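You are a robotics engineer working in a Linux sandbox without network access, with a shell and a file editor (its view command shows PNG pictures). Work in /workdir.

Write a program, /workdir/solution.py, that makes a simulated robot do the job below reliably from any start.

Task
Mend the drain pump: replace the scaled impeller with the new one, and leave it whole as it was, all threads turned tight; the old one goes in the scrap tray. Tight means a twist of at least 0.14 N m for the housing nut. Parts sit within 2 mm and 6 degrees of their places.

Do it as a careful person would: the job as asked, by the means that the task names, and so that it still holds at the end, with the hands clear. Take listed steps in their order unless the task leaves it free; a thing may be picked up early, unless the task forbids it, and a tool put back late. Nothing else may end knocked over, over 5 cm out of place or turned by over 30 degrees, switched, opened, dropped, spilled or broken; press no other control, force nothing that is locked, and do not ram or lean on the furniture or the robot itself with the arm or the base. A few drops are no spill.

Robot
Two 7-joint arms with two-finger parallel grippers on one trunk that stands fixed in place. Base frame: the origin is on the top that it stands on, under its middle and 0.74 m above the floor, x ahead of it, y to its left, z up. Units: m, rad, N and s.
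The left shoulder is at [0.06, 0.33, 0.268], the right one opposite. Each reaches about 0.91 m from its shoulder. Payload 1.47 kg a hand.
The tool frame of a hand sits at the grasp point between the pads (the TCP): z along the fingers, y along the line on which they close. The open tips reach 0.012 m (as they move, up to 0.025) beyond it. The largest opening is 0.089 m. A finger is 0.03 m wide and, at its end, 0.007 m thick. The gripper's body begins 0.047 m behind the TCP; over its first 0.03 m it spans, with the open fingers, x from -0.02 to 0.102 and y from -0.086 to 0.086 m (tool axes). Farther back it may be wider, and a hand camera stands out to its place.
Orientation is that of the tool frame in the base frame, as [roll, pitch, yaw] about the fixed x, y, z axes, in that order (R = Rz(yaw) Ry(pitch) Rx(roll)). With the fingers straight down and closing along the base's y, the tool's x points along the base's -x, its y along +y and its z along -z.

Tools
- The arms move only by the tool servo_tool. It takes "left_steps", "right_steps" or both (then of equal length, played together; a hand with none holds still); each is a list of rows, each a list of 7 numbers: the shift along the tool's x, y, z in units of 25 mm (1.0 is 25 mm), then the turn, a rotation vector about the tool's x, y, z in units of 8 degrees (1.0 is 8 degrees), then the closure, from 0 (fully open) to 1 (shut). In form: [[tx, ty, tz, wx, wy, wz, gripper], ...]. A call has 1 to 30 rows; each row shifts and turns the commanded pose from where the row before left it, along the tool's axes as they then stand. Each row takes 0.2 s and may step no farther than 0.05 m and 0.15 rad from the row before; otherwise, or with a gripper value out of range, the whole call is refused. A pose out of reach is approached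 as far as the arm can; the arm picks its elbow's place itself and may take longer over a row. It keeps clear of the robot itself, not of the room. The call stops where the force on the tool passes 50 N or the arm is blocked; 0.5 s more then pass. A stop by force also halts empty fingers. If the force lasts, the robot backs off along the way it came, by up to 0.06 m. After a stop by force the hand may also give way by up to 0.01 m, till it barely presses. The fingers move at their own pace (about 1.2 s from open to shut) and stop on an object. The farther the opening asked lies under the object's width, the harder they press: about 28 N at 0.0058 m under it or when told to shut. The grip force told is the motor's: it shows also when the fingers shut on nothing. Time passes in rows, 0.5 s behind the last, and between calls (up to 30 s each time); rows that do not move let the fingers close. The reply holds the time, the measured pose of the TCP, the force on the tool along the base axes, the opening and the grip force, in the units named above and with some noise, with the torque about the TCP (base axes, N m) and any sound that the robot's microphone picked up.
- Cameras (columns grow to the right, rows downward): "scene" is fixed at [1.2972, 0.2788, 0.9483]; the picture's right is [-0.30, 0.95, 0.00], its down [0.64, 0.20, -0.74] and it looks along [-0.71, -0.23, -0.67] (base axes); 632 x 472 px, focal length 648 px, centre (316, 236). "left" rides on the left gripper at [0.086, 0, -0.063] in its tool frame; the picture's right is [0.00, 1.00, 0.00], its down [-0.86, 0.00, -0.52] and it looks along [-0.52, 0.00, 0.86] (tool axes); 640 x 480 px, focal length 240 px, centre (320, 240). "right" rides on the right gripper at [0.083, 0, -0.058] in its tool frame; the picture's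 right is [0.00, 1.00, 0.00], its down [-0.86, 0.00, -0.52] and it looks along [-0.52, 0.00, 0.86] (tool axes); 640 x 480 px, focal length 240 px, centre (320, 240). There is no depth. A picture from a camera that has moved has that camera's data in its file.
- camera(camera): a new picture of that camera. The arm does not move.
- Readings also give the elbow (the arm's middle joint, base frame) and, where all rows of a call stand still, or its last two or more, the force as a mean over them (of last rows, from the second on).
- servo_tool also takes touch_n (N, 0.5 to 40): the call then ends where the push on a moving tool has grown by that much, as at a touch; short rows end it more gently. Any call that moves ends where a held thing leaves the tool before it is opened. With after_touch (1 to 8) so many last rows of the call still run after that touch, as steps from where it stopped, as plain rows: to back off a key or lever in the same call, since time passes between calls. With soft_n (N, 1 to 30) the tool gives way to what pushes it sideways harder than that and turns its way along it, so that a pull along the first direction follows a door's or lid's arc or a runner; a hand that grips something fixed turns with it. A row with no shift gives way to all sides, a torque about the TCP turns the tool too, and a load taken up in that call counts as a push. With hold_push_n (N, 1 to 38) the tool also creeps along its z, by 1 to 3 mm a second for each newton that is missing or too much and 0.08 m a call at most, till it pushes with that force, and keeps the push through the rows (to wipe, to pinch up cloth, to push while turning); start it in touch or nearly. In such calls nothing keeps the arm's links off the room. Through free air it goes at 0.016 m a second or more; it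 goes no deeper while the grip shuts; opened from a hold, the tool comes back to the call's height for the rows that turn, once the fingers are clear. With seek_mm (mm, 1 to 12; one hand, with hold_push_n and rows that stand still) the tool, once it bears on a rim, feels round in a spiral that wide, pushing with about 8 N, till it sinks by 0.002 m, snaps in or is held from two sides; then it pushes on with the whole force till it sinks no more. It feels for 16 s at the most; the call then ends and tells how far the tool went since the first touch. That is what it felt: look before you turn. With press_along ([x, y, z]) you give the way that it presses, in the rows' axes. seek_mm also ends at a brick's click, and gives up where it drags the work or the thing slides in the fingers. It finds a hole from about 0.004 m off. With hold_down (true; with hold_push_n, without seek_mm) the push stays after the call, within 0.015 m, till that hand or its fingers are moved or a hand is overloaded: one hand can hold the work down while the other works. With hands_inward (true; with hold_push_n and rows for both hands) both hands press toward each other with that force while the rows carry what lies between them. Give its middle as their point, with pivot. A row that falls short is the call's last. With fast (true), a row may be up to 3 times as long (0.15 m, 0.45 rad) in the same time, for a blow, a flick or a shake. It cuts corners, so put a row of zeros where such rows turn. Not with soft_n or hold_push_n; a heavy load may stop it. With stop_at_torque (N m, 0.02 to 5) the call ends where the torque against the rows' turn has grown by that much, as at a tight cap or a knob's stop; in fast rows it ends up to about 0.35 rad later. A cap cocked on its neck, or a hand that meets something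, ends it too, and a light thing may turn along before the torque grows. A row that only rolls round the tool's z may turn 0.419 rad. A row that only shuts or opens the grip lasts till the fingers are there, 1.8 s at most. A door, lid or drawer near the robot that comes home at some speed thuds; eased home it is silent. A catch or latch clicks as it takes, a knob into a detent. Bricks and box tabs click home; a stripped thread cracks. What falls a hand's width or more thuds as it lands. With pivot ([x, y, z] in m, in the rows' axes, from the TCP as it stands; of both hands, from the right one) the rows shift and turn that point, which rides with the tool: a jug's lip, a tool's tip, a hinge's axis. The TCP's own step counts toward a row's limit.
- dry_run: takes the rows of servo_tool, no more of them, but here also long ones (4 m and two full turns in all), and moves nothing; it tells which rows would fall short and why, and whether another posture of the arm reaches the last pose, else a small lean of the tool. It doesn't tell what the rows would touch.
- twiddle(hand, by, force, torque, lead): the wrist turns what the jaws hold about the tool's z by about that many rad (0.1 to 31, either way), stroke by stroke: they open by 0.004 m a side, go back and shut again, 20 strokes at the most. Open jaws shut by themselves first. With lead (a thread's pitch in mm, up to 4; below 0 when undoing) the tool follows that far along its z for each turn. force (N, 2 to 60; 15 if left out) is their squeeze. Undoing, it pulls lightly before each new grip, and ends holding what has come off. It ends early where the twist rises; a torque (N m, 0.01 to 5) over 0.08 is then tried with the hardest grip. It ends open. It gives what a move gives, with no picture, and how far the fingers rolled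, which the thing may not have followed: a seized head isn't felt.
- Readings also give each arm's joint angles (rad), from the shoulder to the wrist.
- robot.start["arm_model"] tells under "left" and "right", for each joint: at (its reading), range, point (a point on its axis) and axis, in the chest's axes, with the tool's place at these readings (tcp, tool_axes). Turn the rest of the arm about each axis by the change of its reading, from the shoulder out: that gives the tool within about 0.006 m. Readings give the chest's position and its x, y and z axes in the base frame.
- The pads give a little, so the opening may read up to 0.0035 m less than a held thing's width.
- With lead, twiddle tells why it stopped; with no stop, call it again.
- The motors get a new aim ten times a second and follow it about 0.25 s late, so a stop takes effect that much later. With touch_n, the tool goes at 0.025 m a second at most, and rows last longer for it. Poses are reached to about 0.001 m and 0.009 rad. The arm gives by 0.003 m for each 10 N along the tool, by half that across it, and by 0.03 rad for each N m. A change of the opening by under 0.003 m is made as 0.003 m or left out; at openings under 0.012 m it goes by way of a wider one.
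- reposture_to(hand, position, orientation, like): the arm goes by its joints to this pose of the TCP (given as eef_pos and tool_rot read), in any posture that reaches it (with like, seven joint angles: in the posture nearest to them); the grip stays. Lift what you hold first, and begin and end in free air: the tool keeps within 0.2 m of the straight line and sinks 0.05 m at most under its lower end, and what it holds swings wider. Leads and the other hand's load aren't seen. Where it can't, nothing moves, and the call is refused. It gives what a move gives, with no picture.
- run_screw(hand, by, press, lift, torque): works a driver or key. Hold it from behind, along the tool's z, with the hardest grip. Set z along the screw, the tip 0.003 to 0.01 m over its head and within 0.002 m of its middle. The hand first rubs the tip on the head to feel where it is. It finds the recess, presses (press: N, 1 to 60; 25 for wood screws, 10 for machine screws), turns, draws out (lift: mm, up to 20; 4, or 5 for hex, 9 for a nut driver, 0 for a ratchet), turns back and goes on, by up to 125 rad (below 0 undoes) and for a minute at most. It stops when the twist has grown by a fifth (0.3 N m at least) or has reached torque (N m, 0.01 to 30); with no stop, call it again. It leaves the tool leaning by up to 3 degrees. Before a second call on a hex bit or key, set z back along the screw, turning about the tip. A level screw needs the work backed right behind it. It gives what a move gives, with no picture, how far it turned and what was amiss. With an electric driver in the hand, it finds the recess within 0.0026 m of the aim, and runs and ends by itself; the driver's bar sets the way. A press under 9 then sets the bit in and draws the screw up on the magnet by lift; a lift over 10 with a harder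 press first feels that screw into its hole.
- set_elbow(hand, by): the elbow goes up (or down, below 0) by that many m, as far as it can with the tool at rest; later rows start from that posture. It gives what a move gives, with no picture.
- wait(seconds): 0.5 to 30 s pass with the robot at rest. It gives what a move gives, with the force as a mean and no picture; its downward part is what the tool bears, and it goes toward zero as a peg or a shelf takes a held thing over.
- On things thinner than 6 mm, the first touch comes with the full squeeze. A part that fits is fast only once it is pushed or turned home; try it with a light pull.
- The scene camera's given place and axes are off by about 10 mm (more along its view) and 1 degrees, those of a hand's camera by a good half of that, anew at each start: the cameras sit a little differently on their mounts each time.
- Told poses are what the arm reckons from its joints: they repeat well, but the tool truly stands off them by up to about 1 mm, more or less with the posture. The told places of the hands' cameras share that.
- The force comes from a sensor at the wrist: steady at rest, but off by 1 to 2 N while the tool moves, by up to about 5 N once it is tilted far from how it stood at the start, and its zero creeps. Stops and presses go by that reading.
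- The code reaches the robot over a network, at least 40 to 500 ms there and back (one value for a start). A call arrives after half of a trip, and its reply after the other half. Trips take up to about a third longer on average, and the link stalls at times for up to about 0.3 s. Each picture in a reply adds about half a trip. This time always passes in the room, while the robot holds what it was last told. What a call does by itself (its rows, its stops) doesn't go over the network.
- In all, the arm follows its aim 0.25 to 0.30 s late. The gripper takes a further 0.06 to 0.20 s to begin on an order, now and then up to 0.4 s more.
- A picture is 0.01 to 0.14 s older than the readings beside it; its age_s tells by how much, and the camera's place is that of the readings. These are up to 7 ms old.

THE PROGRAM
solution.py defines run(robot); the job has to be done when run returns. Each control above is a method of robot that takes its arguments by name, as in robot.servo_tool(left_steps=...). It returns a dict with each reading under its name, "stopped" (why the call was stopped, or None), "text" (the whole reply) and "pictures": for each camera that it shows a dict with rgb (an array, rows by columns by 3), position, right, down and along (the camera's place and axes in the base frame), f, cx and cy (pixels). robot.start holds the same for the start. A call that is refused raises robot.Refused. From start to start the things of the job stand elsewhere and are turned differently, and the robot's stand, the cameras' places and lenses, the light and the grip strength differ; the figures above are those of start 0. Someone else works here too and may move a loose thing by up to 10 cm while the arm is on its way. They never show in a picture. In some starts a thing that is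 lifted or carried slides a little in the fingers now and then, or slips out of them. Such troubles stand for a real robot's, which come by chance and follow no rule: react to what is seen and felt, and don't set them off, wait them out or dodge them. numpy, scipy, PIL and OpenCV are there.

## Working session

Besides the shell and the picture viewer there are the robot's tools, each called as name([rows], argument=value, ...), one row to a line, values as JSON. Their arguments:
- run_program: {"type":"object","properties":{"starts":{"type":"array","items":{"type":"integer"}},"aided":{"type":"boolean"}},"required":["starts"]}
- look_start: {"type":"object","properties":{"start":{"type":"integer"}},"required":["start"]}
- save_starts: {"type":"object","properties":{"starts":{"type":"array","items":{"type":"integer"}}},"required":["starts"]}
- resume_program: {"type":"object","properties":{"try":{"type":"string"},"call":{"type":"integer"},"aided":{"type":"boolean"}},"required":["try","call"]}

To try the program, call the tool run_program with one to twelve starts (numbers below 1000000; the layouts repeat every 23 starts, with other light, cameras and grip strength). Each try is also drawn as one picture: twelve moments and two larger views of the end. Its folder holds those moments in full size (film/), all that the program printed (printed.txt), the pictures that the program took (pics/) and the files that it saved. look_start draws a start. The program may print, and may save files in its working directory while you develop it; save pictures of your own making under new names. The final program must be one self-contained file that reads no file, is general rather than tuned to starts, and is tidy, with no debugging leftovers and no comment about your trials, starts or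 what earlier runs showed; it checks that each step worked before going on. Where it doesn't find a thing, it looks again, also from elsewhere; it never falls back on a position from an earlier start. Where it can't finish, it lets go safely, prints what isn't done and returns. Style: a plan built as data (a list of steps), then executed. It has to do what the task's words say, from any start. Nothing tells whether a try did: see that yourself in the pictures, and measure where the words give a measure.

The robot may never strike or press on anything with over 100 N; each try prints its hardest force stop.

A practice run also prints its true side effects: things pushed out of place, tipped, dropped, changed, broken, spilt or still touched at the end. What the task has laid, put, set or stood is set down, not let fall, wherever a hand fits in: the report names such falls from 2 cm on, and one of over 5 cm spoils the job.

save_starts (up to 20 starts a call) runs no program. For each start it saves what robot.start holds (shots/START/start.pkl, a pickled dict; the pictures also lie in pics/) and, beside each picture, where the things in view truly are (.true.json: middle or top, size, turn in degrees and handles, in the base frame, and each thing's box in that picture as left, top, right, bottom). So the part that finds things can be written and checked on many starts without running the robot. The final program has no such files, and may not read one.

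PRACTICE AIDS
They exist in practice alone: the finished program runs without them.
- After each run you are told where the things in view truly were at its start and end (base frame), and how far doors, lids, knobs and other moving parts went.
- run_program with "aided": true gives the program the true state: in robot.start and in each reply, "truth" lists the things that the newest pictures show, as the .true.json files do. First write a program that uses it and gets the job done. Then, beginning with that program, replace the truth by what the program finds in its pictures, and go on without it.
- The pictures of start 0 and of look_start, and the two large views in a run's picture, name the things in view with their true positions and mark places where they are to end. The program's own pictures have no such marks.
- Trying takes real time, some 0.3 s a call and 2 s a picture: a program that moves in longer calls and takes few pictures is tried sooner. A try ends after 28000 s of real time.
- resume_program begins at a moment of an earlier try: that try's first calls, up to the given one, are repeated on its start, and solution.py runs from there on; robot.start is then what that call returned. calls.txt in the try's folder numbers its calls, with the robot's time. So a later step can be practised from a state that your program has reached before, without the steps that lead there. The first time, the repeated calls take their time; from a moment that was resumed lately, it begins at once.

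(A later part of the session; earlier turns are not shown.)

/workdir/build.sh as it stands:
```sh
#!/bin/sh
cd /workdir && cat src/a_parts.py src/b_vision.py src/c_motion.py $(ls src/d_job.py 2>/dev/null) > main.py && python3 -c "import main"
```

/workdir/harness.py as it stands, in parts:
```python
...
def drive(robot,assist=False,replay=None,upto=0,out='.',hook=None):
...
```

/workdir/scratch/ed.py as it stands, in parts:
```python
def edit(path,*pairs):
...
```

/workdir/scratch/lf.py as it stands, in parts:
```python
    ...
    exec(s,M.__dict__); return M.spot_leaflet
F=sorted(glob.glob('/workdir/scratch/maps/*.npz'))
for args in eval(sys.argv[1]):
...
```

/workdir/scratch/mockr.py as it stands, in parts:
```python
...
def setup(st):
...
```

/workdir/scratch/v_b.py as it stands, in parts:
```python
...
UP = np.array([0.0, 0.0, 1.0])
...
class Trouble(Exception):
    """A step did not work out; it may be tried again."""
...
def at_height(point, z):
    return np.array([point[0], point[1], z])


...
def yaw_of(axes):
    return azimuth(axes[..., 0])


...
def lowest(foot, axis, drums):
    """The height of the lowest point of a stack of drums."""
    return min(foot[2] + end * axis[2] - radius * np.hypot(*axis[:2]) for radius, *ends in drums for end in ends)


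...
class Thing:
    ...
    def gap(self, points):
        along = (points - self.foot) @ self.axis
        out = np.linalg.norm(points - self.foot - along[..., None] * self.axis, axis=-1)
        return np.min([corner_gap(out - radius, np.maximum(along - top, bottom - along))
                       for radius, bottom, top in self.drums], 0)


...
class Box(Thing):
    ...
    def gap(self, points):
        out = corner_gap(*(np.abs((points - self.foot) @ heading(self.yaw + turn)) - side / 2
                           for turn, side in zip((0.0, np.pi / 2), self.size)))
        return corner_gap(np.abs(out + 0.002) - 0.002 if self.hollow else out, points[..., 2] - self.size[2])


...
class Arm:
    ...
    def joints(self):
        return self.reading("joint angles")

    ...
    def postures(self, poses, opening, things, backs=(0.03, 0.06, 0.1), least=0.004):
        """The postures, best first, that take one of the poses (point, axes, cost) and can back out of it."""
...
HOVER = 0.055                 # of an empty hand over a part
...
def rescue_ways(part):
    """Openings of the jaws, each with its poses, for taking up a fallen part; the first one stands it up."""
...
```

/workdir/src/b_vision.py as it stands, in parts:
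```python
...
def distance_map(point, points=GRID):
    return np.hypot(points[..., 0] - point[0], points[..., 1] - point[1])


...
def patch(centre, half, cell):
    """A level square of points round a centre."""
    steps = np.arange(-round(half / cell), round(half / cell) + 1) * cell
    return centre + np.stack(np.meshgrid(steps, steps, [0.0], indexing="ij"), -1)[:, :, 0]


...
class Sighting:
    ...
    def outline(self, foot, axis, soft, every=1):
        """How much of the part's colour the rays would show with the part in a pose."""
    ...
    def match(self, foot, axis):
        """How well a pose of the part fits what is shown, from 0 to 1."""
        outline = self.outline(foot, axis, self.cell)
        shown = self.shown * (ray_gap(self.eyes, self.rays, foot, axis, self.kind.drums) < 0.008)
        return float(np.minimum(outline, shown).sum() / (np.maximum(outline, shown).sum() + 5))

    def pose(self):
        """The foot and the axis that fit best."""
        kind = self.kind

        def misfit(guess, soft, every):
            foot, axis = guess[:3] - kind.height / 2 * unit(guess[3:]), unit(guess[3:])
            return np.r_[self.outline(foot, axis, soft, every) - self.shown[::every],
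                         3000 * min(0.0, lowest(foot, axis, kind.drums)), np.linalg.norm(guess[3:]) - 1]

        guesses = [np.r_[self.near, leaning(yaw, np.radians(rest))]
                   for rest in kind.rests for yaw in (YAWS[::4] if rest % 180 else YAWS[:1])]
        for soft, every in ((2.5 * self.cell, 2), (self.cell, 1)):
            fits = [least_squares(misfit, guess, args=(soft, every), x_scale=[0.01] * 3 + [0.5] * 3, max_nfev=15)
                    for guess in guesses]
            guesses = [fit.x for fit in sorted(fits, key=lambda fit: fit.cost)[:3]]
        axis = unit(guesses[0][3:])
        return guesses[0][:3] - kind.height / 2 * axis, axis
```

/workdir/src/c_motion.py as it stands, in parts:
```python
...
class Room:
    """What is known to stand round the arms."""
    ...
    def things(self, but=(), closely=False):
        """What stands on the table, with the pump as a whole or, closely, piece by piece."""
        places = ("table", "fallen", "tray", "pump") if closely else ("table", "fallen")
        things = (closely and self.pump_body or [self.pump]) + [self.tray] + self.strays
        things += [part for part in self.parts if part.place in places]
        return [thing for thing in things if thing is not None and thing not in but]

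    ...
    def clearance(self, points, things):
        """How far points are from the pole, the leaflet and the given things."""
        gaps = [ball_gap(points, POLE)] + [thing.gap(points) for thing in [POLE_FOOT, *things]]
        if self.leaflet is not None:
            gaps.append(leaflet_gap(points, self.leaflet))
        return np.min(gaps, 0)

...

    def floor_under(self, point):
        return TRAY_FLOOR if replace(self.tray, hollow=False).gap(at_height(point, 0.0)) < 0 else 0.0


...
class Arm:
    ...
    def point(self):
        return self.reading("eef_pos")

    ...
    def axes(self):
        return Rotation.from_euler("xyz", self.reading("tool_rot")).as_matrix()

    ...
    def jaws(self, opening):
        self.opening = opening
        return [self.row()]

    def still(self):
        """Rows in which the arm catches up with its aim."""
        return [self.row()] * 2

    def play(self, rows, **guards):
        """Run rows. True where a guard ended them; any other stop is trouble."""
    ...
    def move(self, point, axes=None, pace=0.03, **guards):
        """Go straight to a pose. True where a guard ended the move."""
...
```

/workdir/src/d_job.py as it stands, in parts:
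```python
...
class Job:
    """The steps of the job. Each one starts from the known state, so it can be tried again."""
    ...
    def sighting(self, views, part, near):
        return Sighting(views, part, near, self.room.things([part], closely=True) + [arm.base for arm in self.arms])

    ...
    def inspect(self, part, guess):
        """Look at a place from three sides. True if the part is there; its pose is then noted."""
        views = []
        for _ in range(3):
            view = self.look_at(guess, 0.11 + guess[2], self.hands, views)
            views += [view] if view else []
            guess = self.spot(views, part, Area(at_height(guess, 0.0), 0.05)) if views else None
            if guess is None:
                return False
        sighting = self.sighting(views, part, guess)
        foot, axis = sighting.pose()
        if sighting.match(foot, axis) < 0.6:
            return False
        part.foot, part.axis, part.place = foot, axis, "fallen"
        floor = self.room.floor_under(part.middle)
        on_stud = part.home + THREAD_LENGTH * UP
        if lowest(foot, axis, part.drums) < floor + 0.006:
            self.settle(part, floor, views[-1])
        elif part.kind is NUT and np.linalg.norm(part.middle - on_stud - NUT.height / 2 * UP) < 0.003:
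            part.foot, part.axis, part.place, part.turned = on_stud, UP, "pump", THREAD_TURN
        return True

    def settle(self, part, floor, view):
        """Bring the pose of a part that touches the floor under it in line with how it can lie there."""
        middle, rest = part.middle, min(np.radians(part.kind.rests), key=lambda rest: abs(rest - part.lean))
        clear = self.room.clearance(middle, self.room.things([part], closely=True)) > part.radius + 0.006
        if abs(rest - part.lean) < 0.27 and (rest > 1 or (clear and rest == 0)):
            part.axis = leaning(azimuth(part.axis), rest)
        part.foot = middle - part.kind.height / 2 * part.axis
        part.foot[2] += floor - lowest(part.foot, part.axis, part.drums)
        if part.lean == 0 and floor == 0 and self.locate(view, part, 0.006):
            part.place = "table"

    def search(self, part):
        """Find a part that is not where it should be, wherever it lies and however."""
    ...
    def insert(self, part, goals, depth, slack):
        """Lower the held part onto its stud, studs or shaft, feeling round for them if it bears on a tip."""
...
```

View /tmp/s.png

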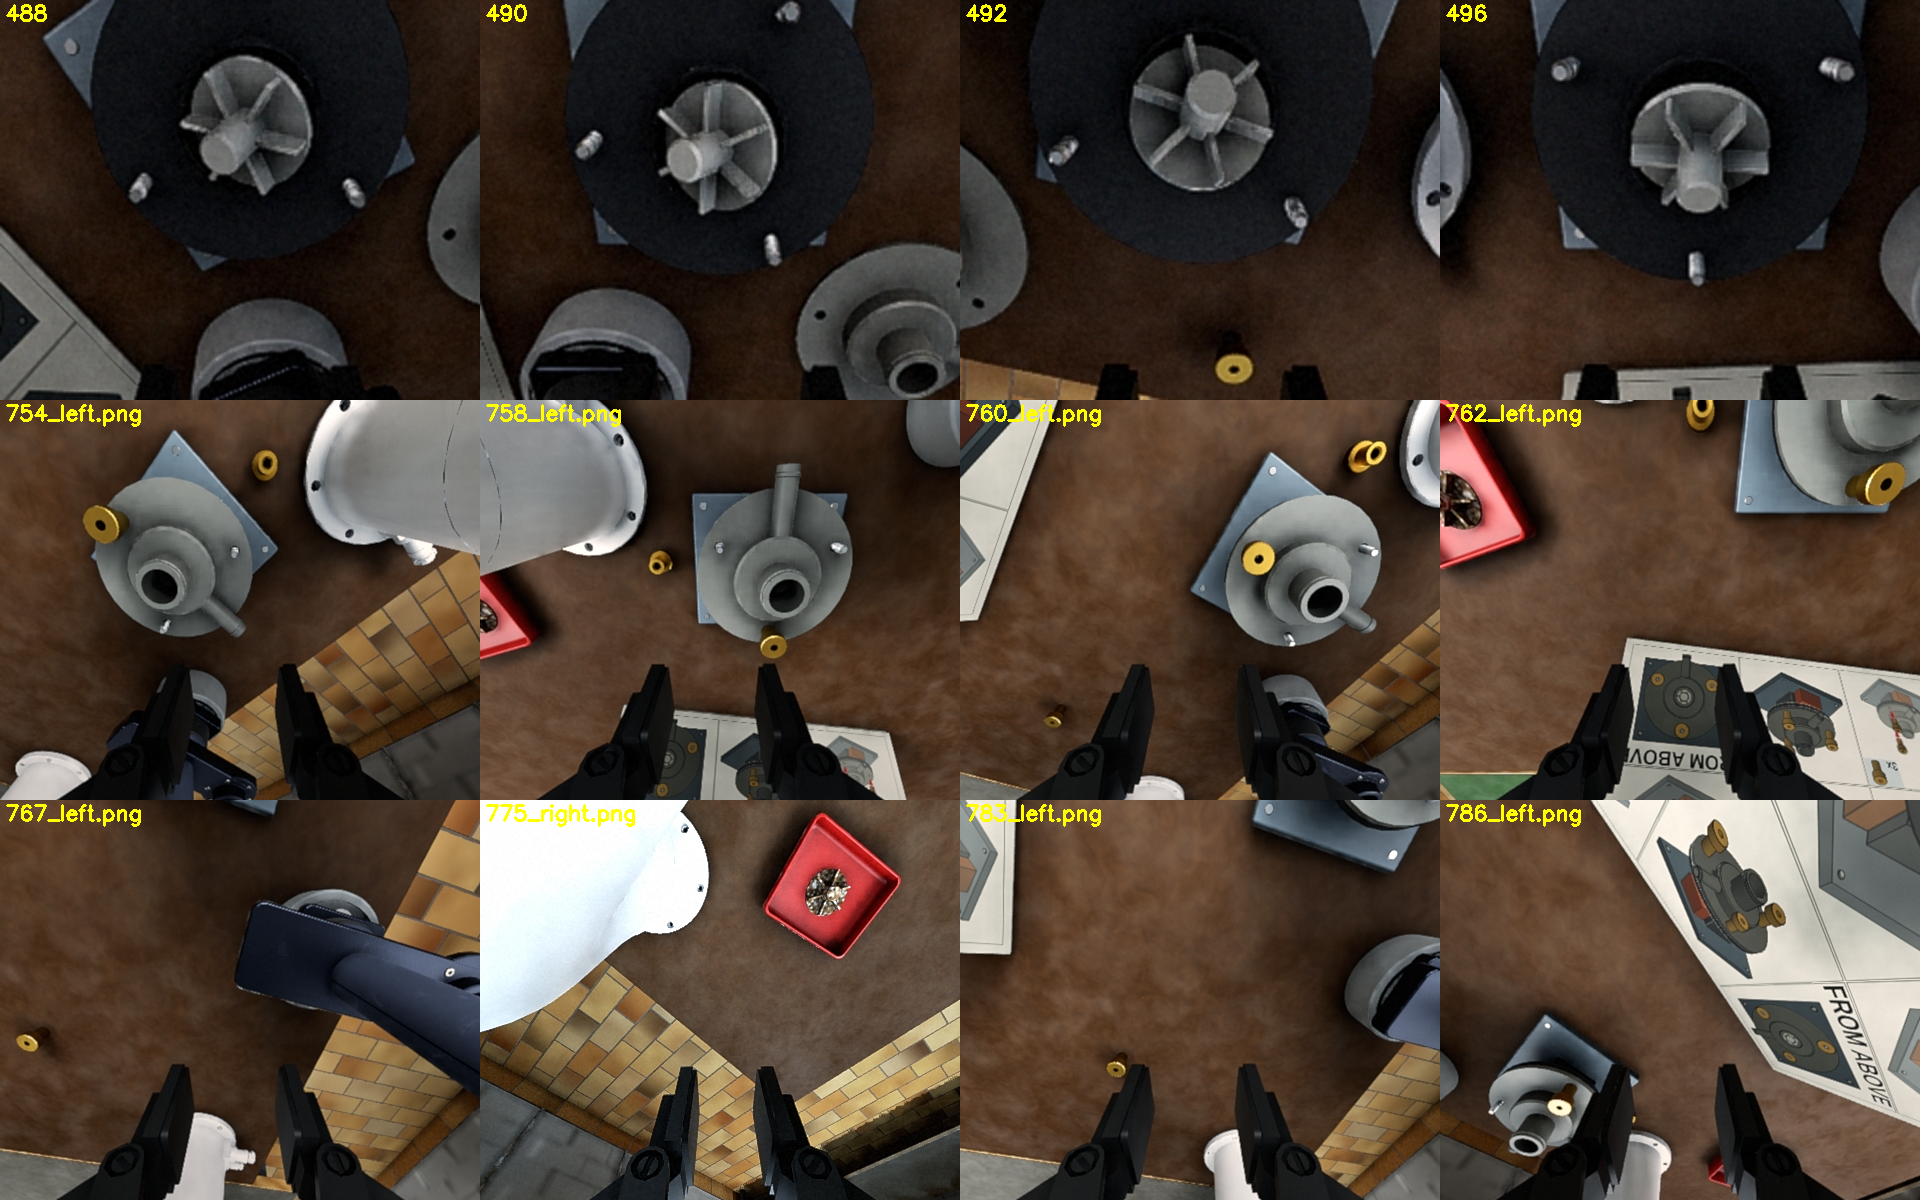

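```bash
cd /workdir; cat > /tmp/e.py <<'E'
import sys; sys.path.insert(0,'/workdir/scratch')
from ed import edit
edit('src/b_vision.py',
 ('''    def pose(self):
        """The foot and the axis that fit best."""
''','''    def pose(self, levels):
        """The foot and the axis that fit best, with the part's lowest point between two levels."""
'''),
 ('''            return np.r_[self.outline(foot, axis, soft, every) - self.shown[::every],
                         3000 * min(0.0, lowest(foot, axis, kind.drums)), np.linalg.norm(guess[3:]) - 1]
''','''            bottom = lowest(foot, axis, kind.drums)
            return np.r_[self.outline(foot, axis, soft, every) - self.shown[::every],
                         3000 * (bottom - np.clip(bottom, *levels)), np.linalg.norm(guess[3:]) - 1]
'''))
edit('src/c_motion.py',
 ('''    def floor_under(self, point):''','''    def levels_under(self, part, point):
        """The lowest and the highest level on which a part can rest with its middle near a point."""
        heights = np.arange(0.0, point[2] + 0.01, 0.001)
        ground = patch(at_height(point, 0.0), part.radius + 0.008, 0.005).reshape(-1, 3)
        gaps = np.min([thing.gap(ground[:, None] + heights[:, None] * UP) for thing in self.things([part], True)], 0)
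        close = distance_map(point, ground) < 0.02
        return ((gaps <= 0) * heights).max(1).min(), ((gaps[close] < 0.004) * heights).max() + 0.003 + part.radius / 5

    def floor_under(self, point):'''))
edit('src/d_job.py',
 ('''        foot, axis = sighting.pose()
        if sighting.match(foot, axis) < 0.6:
''','''        foot, axis = sighting.pose(self.room.levels_under(part, guess))
        if sighting.match(foot, axis) < 0.6 or self.room.clearance(foot + part.kind.height / 2 * axis, []) < -0.01:
'''),
 ('''        if abs(rest - part.lean) < 0.27 and (rest > 1 or (clear and rest == 0)):
''','''        if abs(rest - part.lean) < (0.27 if rest > 1 or clear else 0.07) and not 0 < rest < 1:
'''))
E
python /tmp/e.py; ./build.sh; cat > scratch/rep40.py <<'E'
import sys,re,os; sys.path.insert(0,'/workdir')
import harness, numpy as np
run=sys.argv[1]; upto=int(sys.argv[2])
names=[re.search(r'over seat (\D+) \d',l).group(1) for l in open(f'/workdir/runs/{run}/log.txt') if 'DROP over seat' in l]
def hook(M,r):
    low=M.Job.lower
    def lower(job,arm,point,gently=0.012,beyond=0.007):
        part=arm.hold.part
        if beyond==0.005 and part.name in names:
            names.remove(part.name); o=r.old[r.k+1][2]
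            arm.move(np.array(o[arm.name+'_eef_pos']))
            hold=arm.hold; arm.hold=None; arm.play(arm.jaws(hold.width+0.006)+arm.still())
            part.foot,part.yaw,part.place=M.at_height(arm.point,0.0),M.yaw_of(arm.axes)+hold.yaw,'lost'
            raise M.Trouble('forced slip')
        return low(job,arm,point,gently,beyond)
    M.Job.lower=lower
    lv=M.Room.levels_under
    def l2(s,*a): v=lv(s,*a); print('   levels',np.round(v,3),a[1]); return v
    M.Room.levels_under=l2
    rg=M.Job.rescue_grips
    def r2(s,part,ways,*m):
        for w in rg(s,part,ways,*m):
            if not m: print('   way',w[0].name,round(w[1],3),len(w[2]),w[2][0].point,w[2][0].axes[:,2])
            yield w
    M.Job.rescue_grips=r2
os.makedirs('/tmp/rep',exist_ok=True)
M,r=harness.drive(None,replay=f'/workdir/runs/{run}/log.pkl',upto=upto,out='/tmp/rep',hook=hook)
E
export OMP_NUM_THREADS=1; python scratch/rep40.py 040_start486 443 | tail -8; python scratch/rep40.py 040_start498 720 | tail -22;  python scratch/rep40.py 040_start488 625 | tail -8
```

```text
   levels [0.    0.008] [ 0.0364 -0.1898  0.012 ]
[390 t768 set the new impeller on the shaft]   ~found new impeller table lean 0 true 0 at [-35, -351, 13] err [0.1, -0.2, 0.0]
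[430 t849 set the new impeller on the shaft]   forced slip
   levels [0.06  0.087] [0.0735 0.1594 0.076 ]
[442 t867 set the new impeller on the shaft]   ~found new impeller fallen lean 2 true 30 at [1, 0, 85] err [6.9, -0.5, 0.8]
   way right 0.03 362 [0.0718 0.1544 0.1118] [-0.0322  0.0067 -0.9995]
replay ended mismatch at 442: reposture_to vs servo_tool
end t 866.6 calls 442 cpu 19
[373 t825 lay the third nut aside]   the third nut slipped out of the fingers
   levels [0.    0.005] [0.2507 0.1154 0.012 ]
[382 t840 lay the third nut aside]   ~found third nut fallen lean 180 true 180 at [122, 272, 15] err [-0.1, -0.8, -0.5]
   way left 0.034 560 [0.2502 0.114  0.0402] [ 0.336   0.4286 -0.8387]
   levels [0.    0.005] [0.2825 0.1848 0.012 ]
[403 t896 lay the third nut aside]   ~found third nut fallen lean 84 true 78 at [152, 339, 10] err [1.2, -2.0, 0.5]
   way left 0.034 10 [0.2813 0.1901 0.0308] [ 0.0358 -0.2902 -0.9563]
[410 t922 lay the third nut aside]   the third nut slipped out of the fingers
   levels [0.    0.005] [0.3323 0.2016 0.012 ]
[419 t938 lay the third nut aside]   ~found third nut fallen lean 180 true None at [202, 358, 15] err None
   way left 0.034 578 [0.3341 0.2044 0.0402] [-0.381  -0.3892 -0.8387]
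   levels [0.    0.005] [0.2756 0.1718 0.012 ]
[443 t994 lay the third nut aside]   ~found third nut fallen lean 84 true 78 at [145, 329, 10] err [0.5, -0.1, 0.5]
   way left 0.034 23 [0.2711 0.1672 0.0308] [ 0.1793  0.231  -0.9563]
   levels [0.    0.005] [0.2771 0.1782 0.028 ]
[469 t1061 lay the third nut aside]   ~found third nut table lean 0 true 0 at [149, 333, 15] err [0.1, -0.6, -0.5]
[686 t1516 screw the second nut on tight]   forced slip
[690 t1521 screw the second nut on tight]   ~not at [ 0.129 -0.259  0.028] true (array([ 0.13 , -0.261,  0.015]), 180)
[694 t1531 screw the second nut on tight]   ~not at [ 0.136 -0.273  0.012] true (array([ 0.13 , -0.261,  0.015]), 180)
[696 t1535 screw the second nut on tight]   ~not at [ 0.144 -0.255  0.028] true (array([ 0.13 , -0.261,  0.015]), 180)
replay ended 
end t 1587.3 calls 720 cpu 79
   levels [0.    0.008] [ 0.2124 -0.1156  0.012 ]
[580 t1154 set the new impeller on the shaft]   ~found new impeller table lean 0 true 0 at [138, -277, 13] err [1.0, -0.7, 0.0]
[608 t1204 set the housing on the studs]   forced slip
   levels [0.    0.018] [-0.0633  0.1679  0.092 ]
[622 t1225 set the housing on the studs]   ~found housing fallen lean 45 true 0 at [-147, 17, 81] err [-145.3, 16.5, -4.1]
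   way right 0.052 12 [-0.05    0.1718  0.1016] [-0.8111 -0.0214 -0.5845]
replay ended mismatch at 623: servo_tool vs reposture_to
end t 1227.8 calls 623 cpu 60
```

```bash
cd /workdir; cat > scratch/m498.py <<'E'
import sys; sys.path.insert(0,'/workdir/scratch')
from mockr import *
f,job=setup(15); L,R=job.arms
n=job.parts['second nut']; n.foot=np.array([0.13,-0.261,0.029]); n.axis=-UP; n.place='fallen'
job.parts['third nut'].place='table'; job.parts['third nut'].foot=np.array([.28,.176,0]); job.parts['new impeller'].place='pump'; job.parts['new impeller'].foot=job.parts['new impeller'].home; job.parts['scaled impeller'].place='lost'
things=job.room.things([n],closely=True)
for least in (0.002,-0.003):
  for i,(o,poses) in enumerate(rescue_ways(n)):
    for arm in job.arms:
        g=arm.postures(poses,o,things,(0.025,HOVER),least)
        print(least,i,arm.name,len(g))
        for x in g[:3]: print('    ',x.point,x.axes[:,2],x.joints,'gap',job.room.gaps(arm,x.joints[None],o,things))
E
python scratch/m498.py; python - <<'E'
import cv2,numpy as np,glob
T=[]
fs=sorted(glob.glob('/workdir/runs/040_start488/pics/*_*.png'),key=lambda f:int(f.split('/')[-1].split('_')[0]))
L=[l for l in open('/workdir/runs/040_start488/log.txt')]
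k=[i for i,l in enumerate(L) if 'DROP over seat housing' in l][0]
n=sum(' camera ' in l for l in L[:k]); fs=[f for f in fs if '/000_' not in f]
for f in fs[n:n+6]:
    im=cv2.imread(f); cv2.putText(im,f.split('/')[-1],(5,20),0,.7,(0,255,255),2); T.append(im)
cv2.imwrite('/tmp/s.png',np.vstack([np.hstack(T[i:i+3]) for i in range(0,6,3)]))
E
```

```text
0.002 0 left 0
0.002 0 right 0
0.002 1 left 0
0.002 1 right 0
0.002 2 left 0
0.002 2 right 0
-0.003 0 left 0
-0.003 0 right 0
-0.003 1 left 9
     [ 0.133 -0.262  0.04 ] [-0.526  0.141 -0.839] [1.271 0.906 0.    1.271 0.495 1.329 0.799] gap [-0.002]
     [ 0.133 -0.262  0.04 ] [-0.526  0.141 -0.839] [ 1.577  0.976 -0.5    1.239  0.865  1.487  0.641] gap [-0.002]
     [ 0.133 -0.262  0.04 ] [-0.526  0.141 -0.839] [0.948 0.969 0.5   1.29  0.091 1.252 1.009] gap [-0.002]
-0.003 1 right 1
     [ 0.136 -0.263  0.04 ] [-0.671  0.18  -0.719] [ 1.023 -0.303 -1.     2.983  0.026  1.05  -2.76 ] gap [-0.001]
-0.003 2 left 0
-0.003 2 right 0
```

View /tmp/s.png

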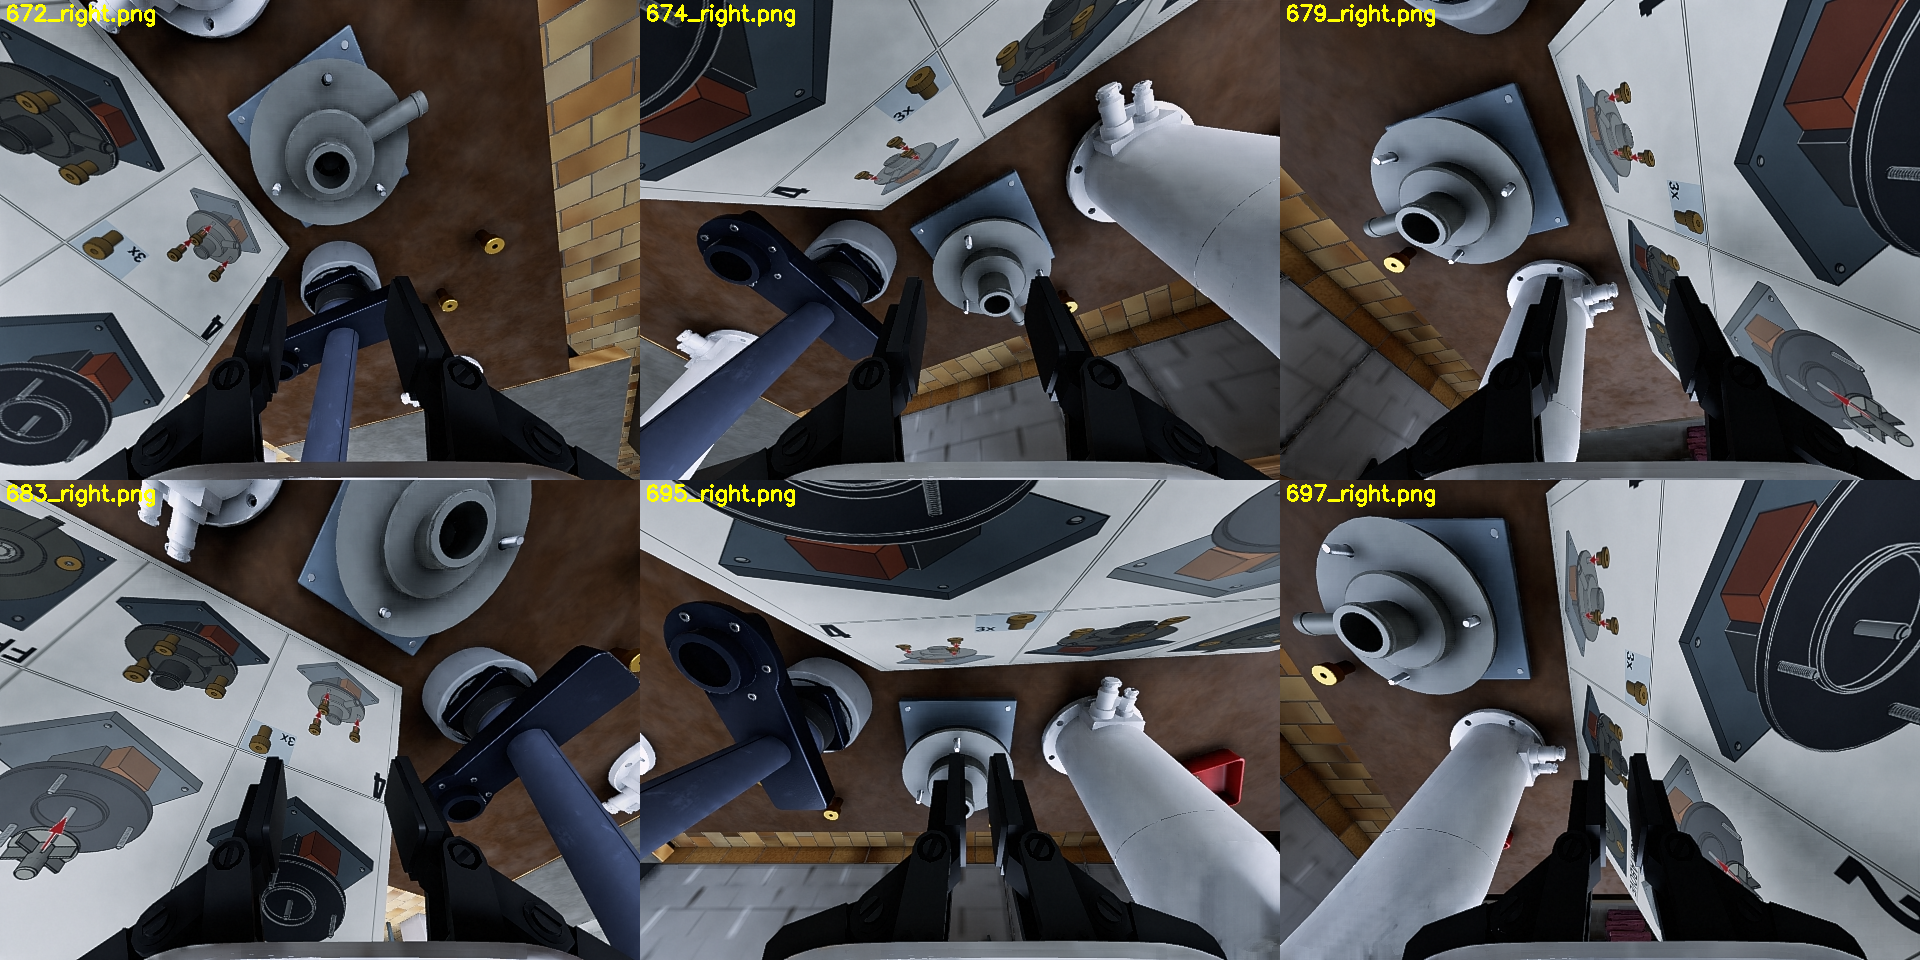

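```bash
cd /workdir && ls && cat build.sh && wc -l src/*.py main.py solution.py && diff <(cat main.py) solution.py | head -150
```

```text
__pycache__
build.sh
devlib.py
harness.py
main.py
main_v1.py
pics
probes.py
runs
scratch
shots
solution.py
src
src_v1
start0
#!/bin/sh
cd /workdir && cat src/a_parts.py src/b_vision.py src/c_motion.py $(ls src/d_job.py 2>/dev/null) > main.py && python3 -c "import main"
   251 src/a_parts.py
   461 src/b_vision.py
   514 src/c_motion.py
   707 src/d_job.py
  1933 main.py
  1924 solution.py
  5790 total
693,694c693,694
<     def pose(self, levels):
<         """The foot and the axis that fit best, with the part's lowest point between two levels."""
---
>     def pose(self):
>         """The foot and the axis that fit best."""
699d698
<             bottom = lowest(foot, axis, kind.drums)
701c700
<                          3000 * (bottom - np.clip(bottom, *levels)), np.linalg.norm(guess[3:]) - 1]
---
>                          3000 * min(0.0, lowest(foot, axis, kind.drums)), np.linalg.norm(guess[3:]) - 1]
816,823d814
<     def levels_under(self, part, point):
<         """The lowest and the highest level on which a part can rest with its middle near a point."""
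<         heights = np.arange(0.0, point[2] + 0.01, 0.001)
<         ground = patch(at_height(point, 0.0), part.radius + 0.008, 0.005).reshape(-1, 3)
<         gaps = np.min([thing.gap(ground[:, None] + heights[:, None] * UP) for thing in self.things([part], True)], 0)
<         close = distance_map(point, ground) < 0.02
<         return ((gaps <= 0) * heights).max(1).min(), ((gaps[close] < 0.004) * heights).max() + 0.003 + part.radius / 5
< 
1466,1467c1457,1458
<         foot, axis = sighting.pose(self.room.levels_under(part, guess))
<         if sighting.match(foot, axis) < 0.6 or self.room.clearance(foot + part.kind.height / 2 * axis, []) < -0.01:
---
>         foot, axis = sighting.pose()
>         if sighting.match(foot, axis) < 0.6:
1482c1473
<         if abs(rest - part.lean) < (0.27 if rest > 1 or clear else 0.07) and not 0 < rest < 1:
---
>         if abs(rest - part.lean) < 0.27 and (rest > 1 or (clear and rest == 0)):
```

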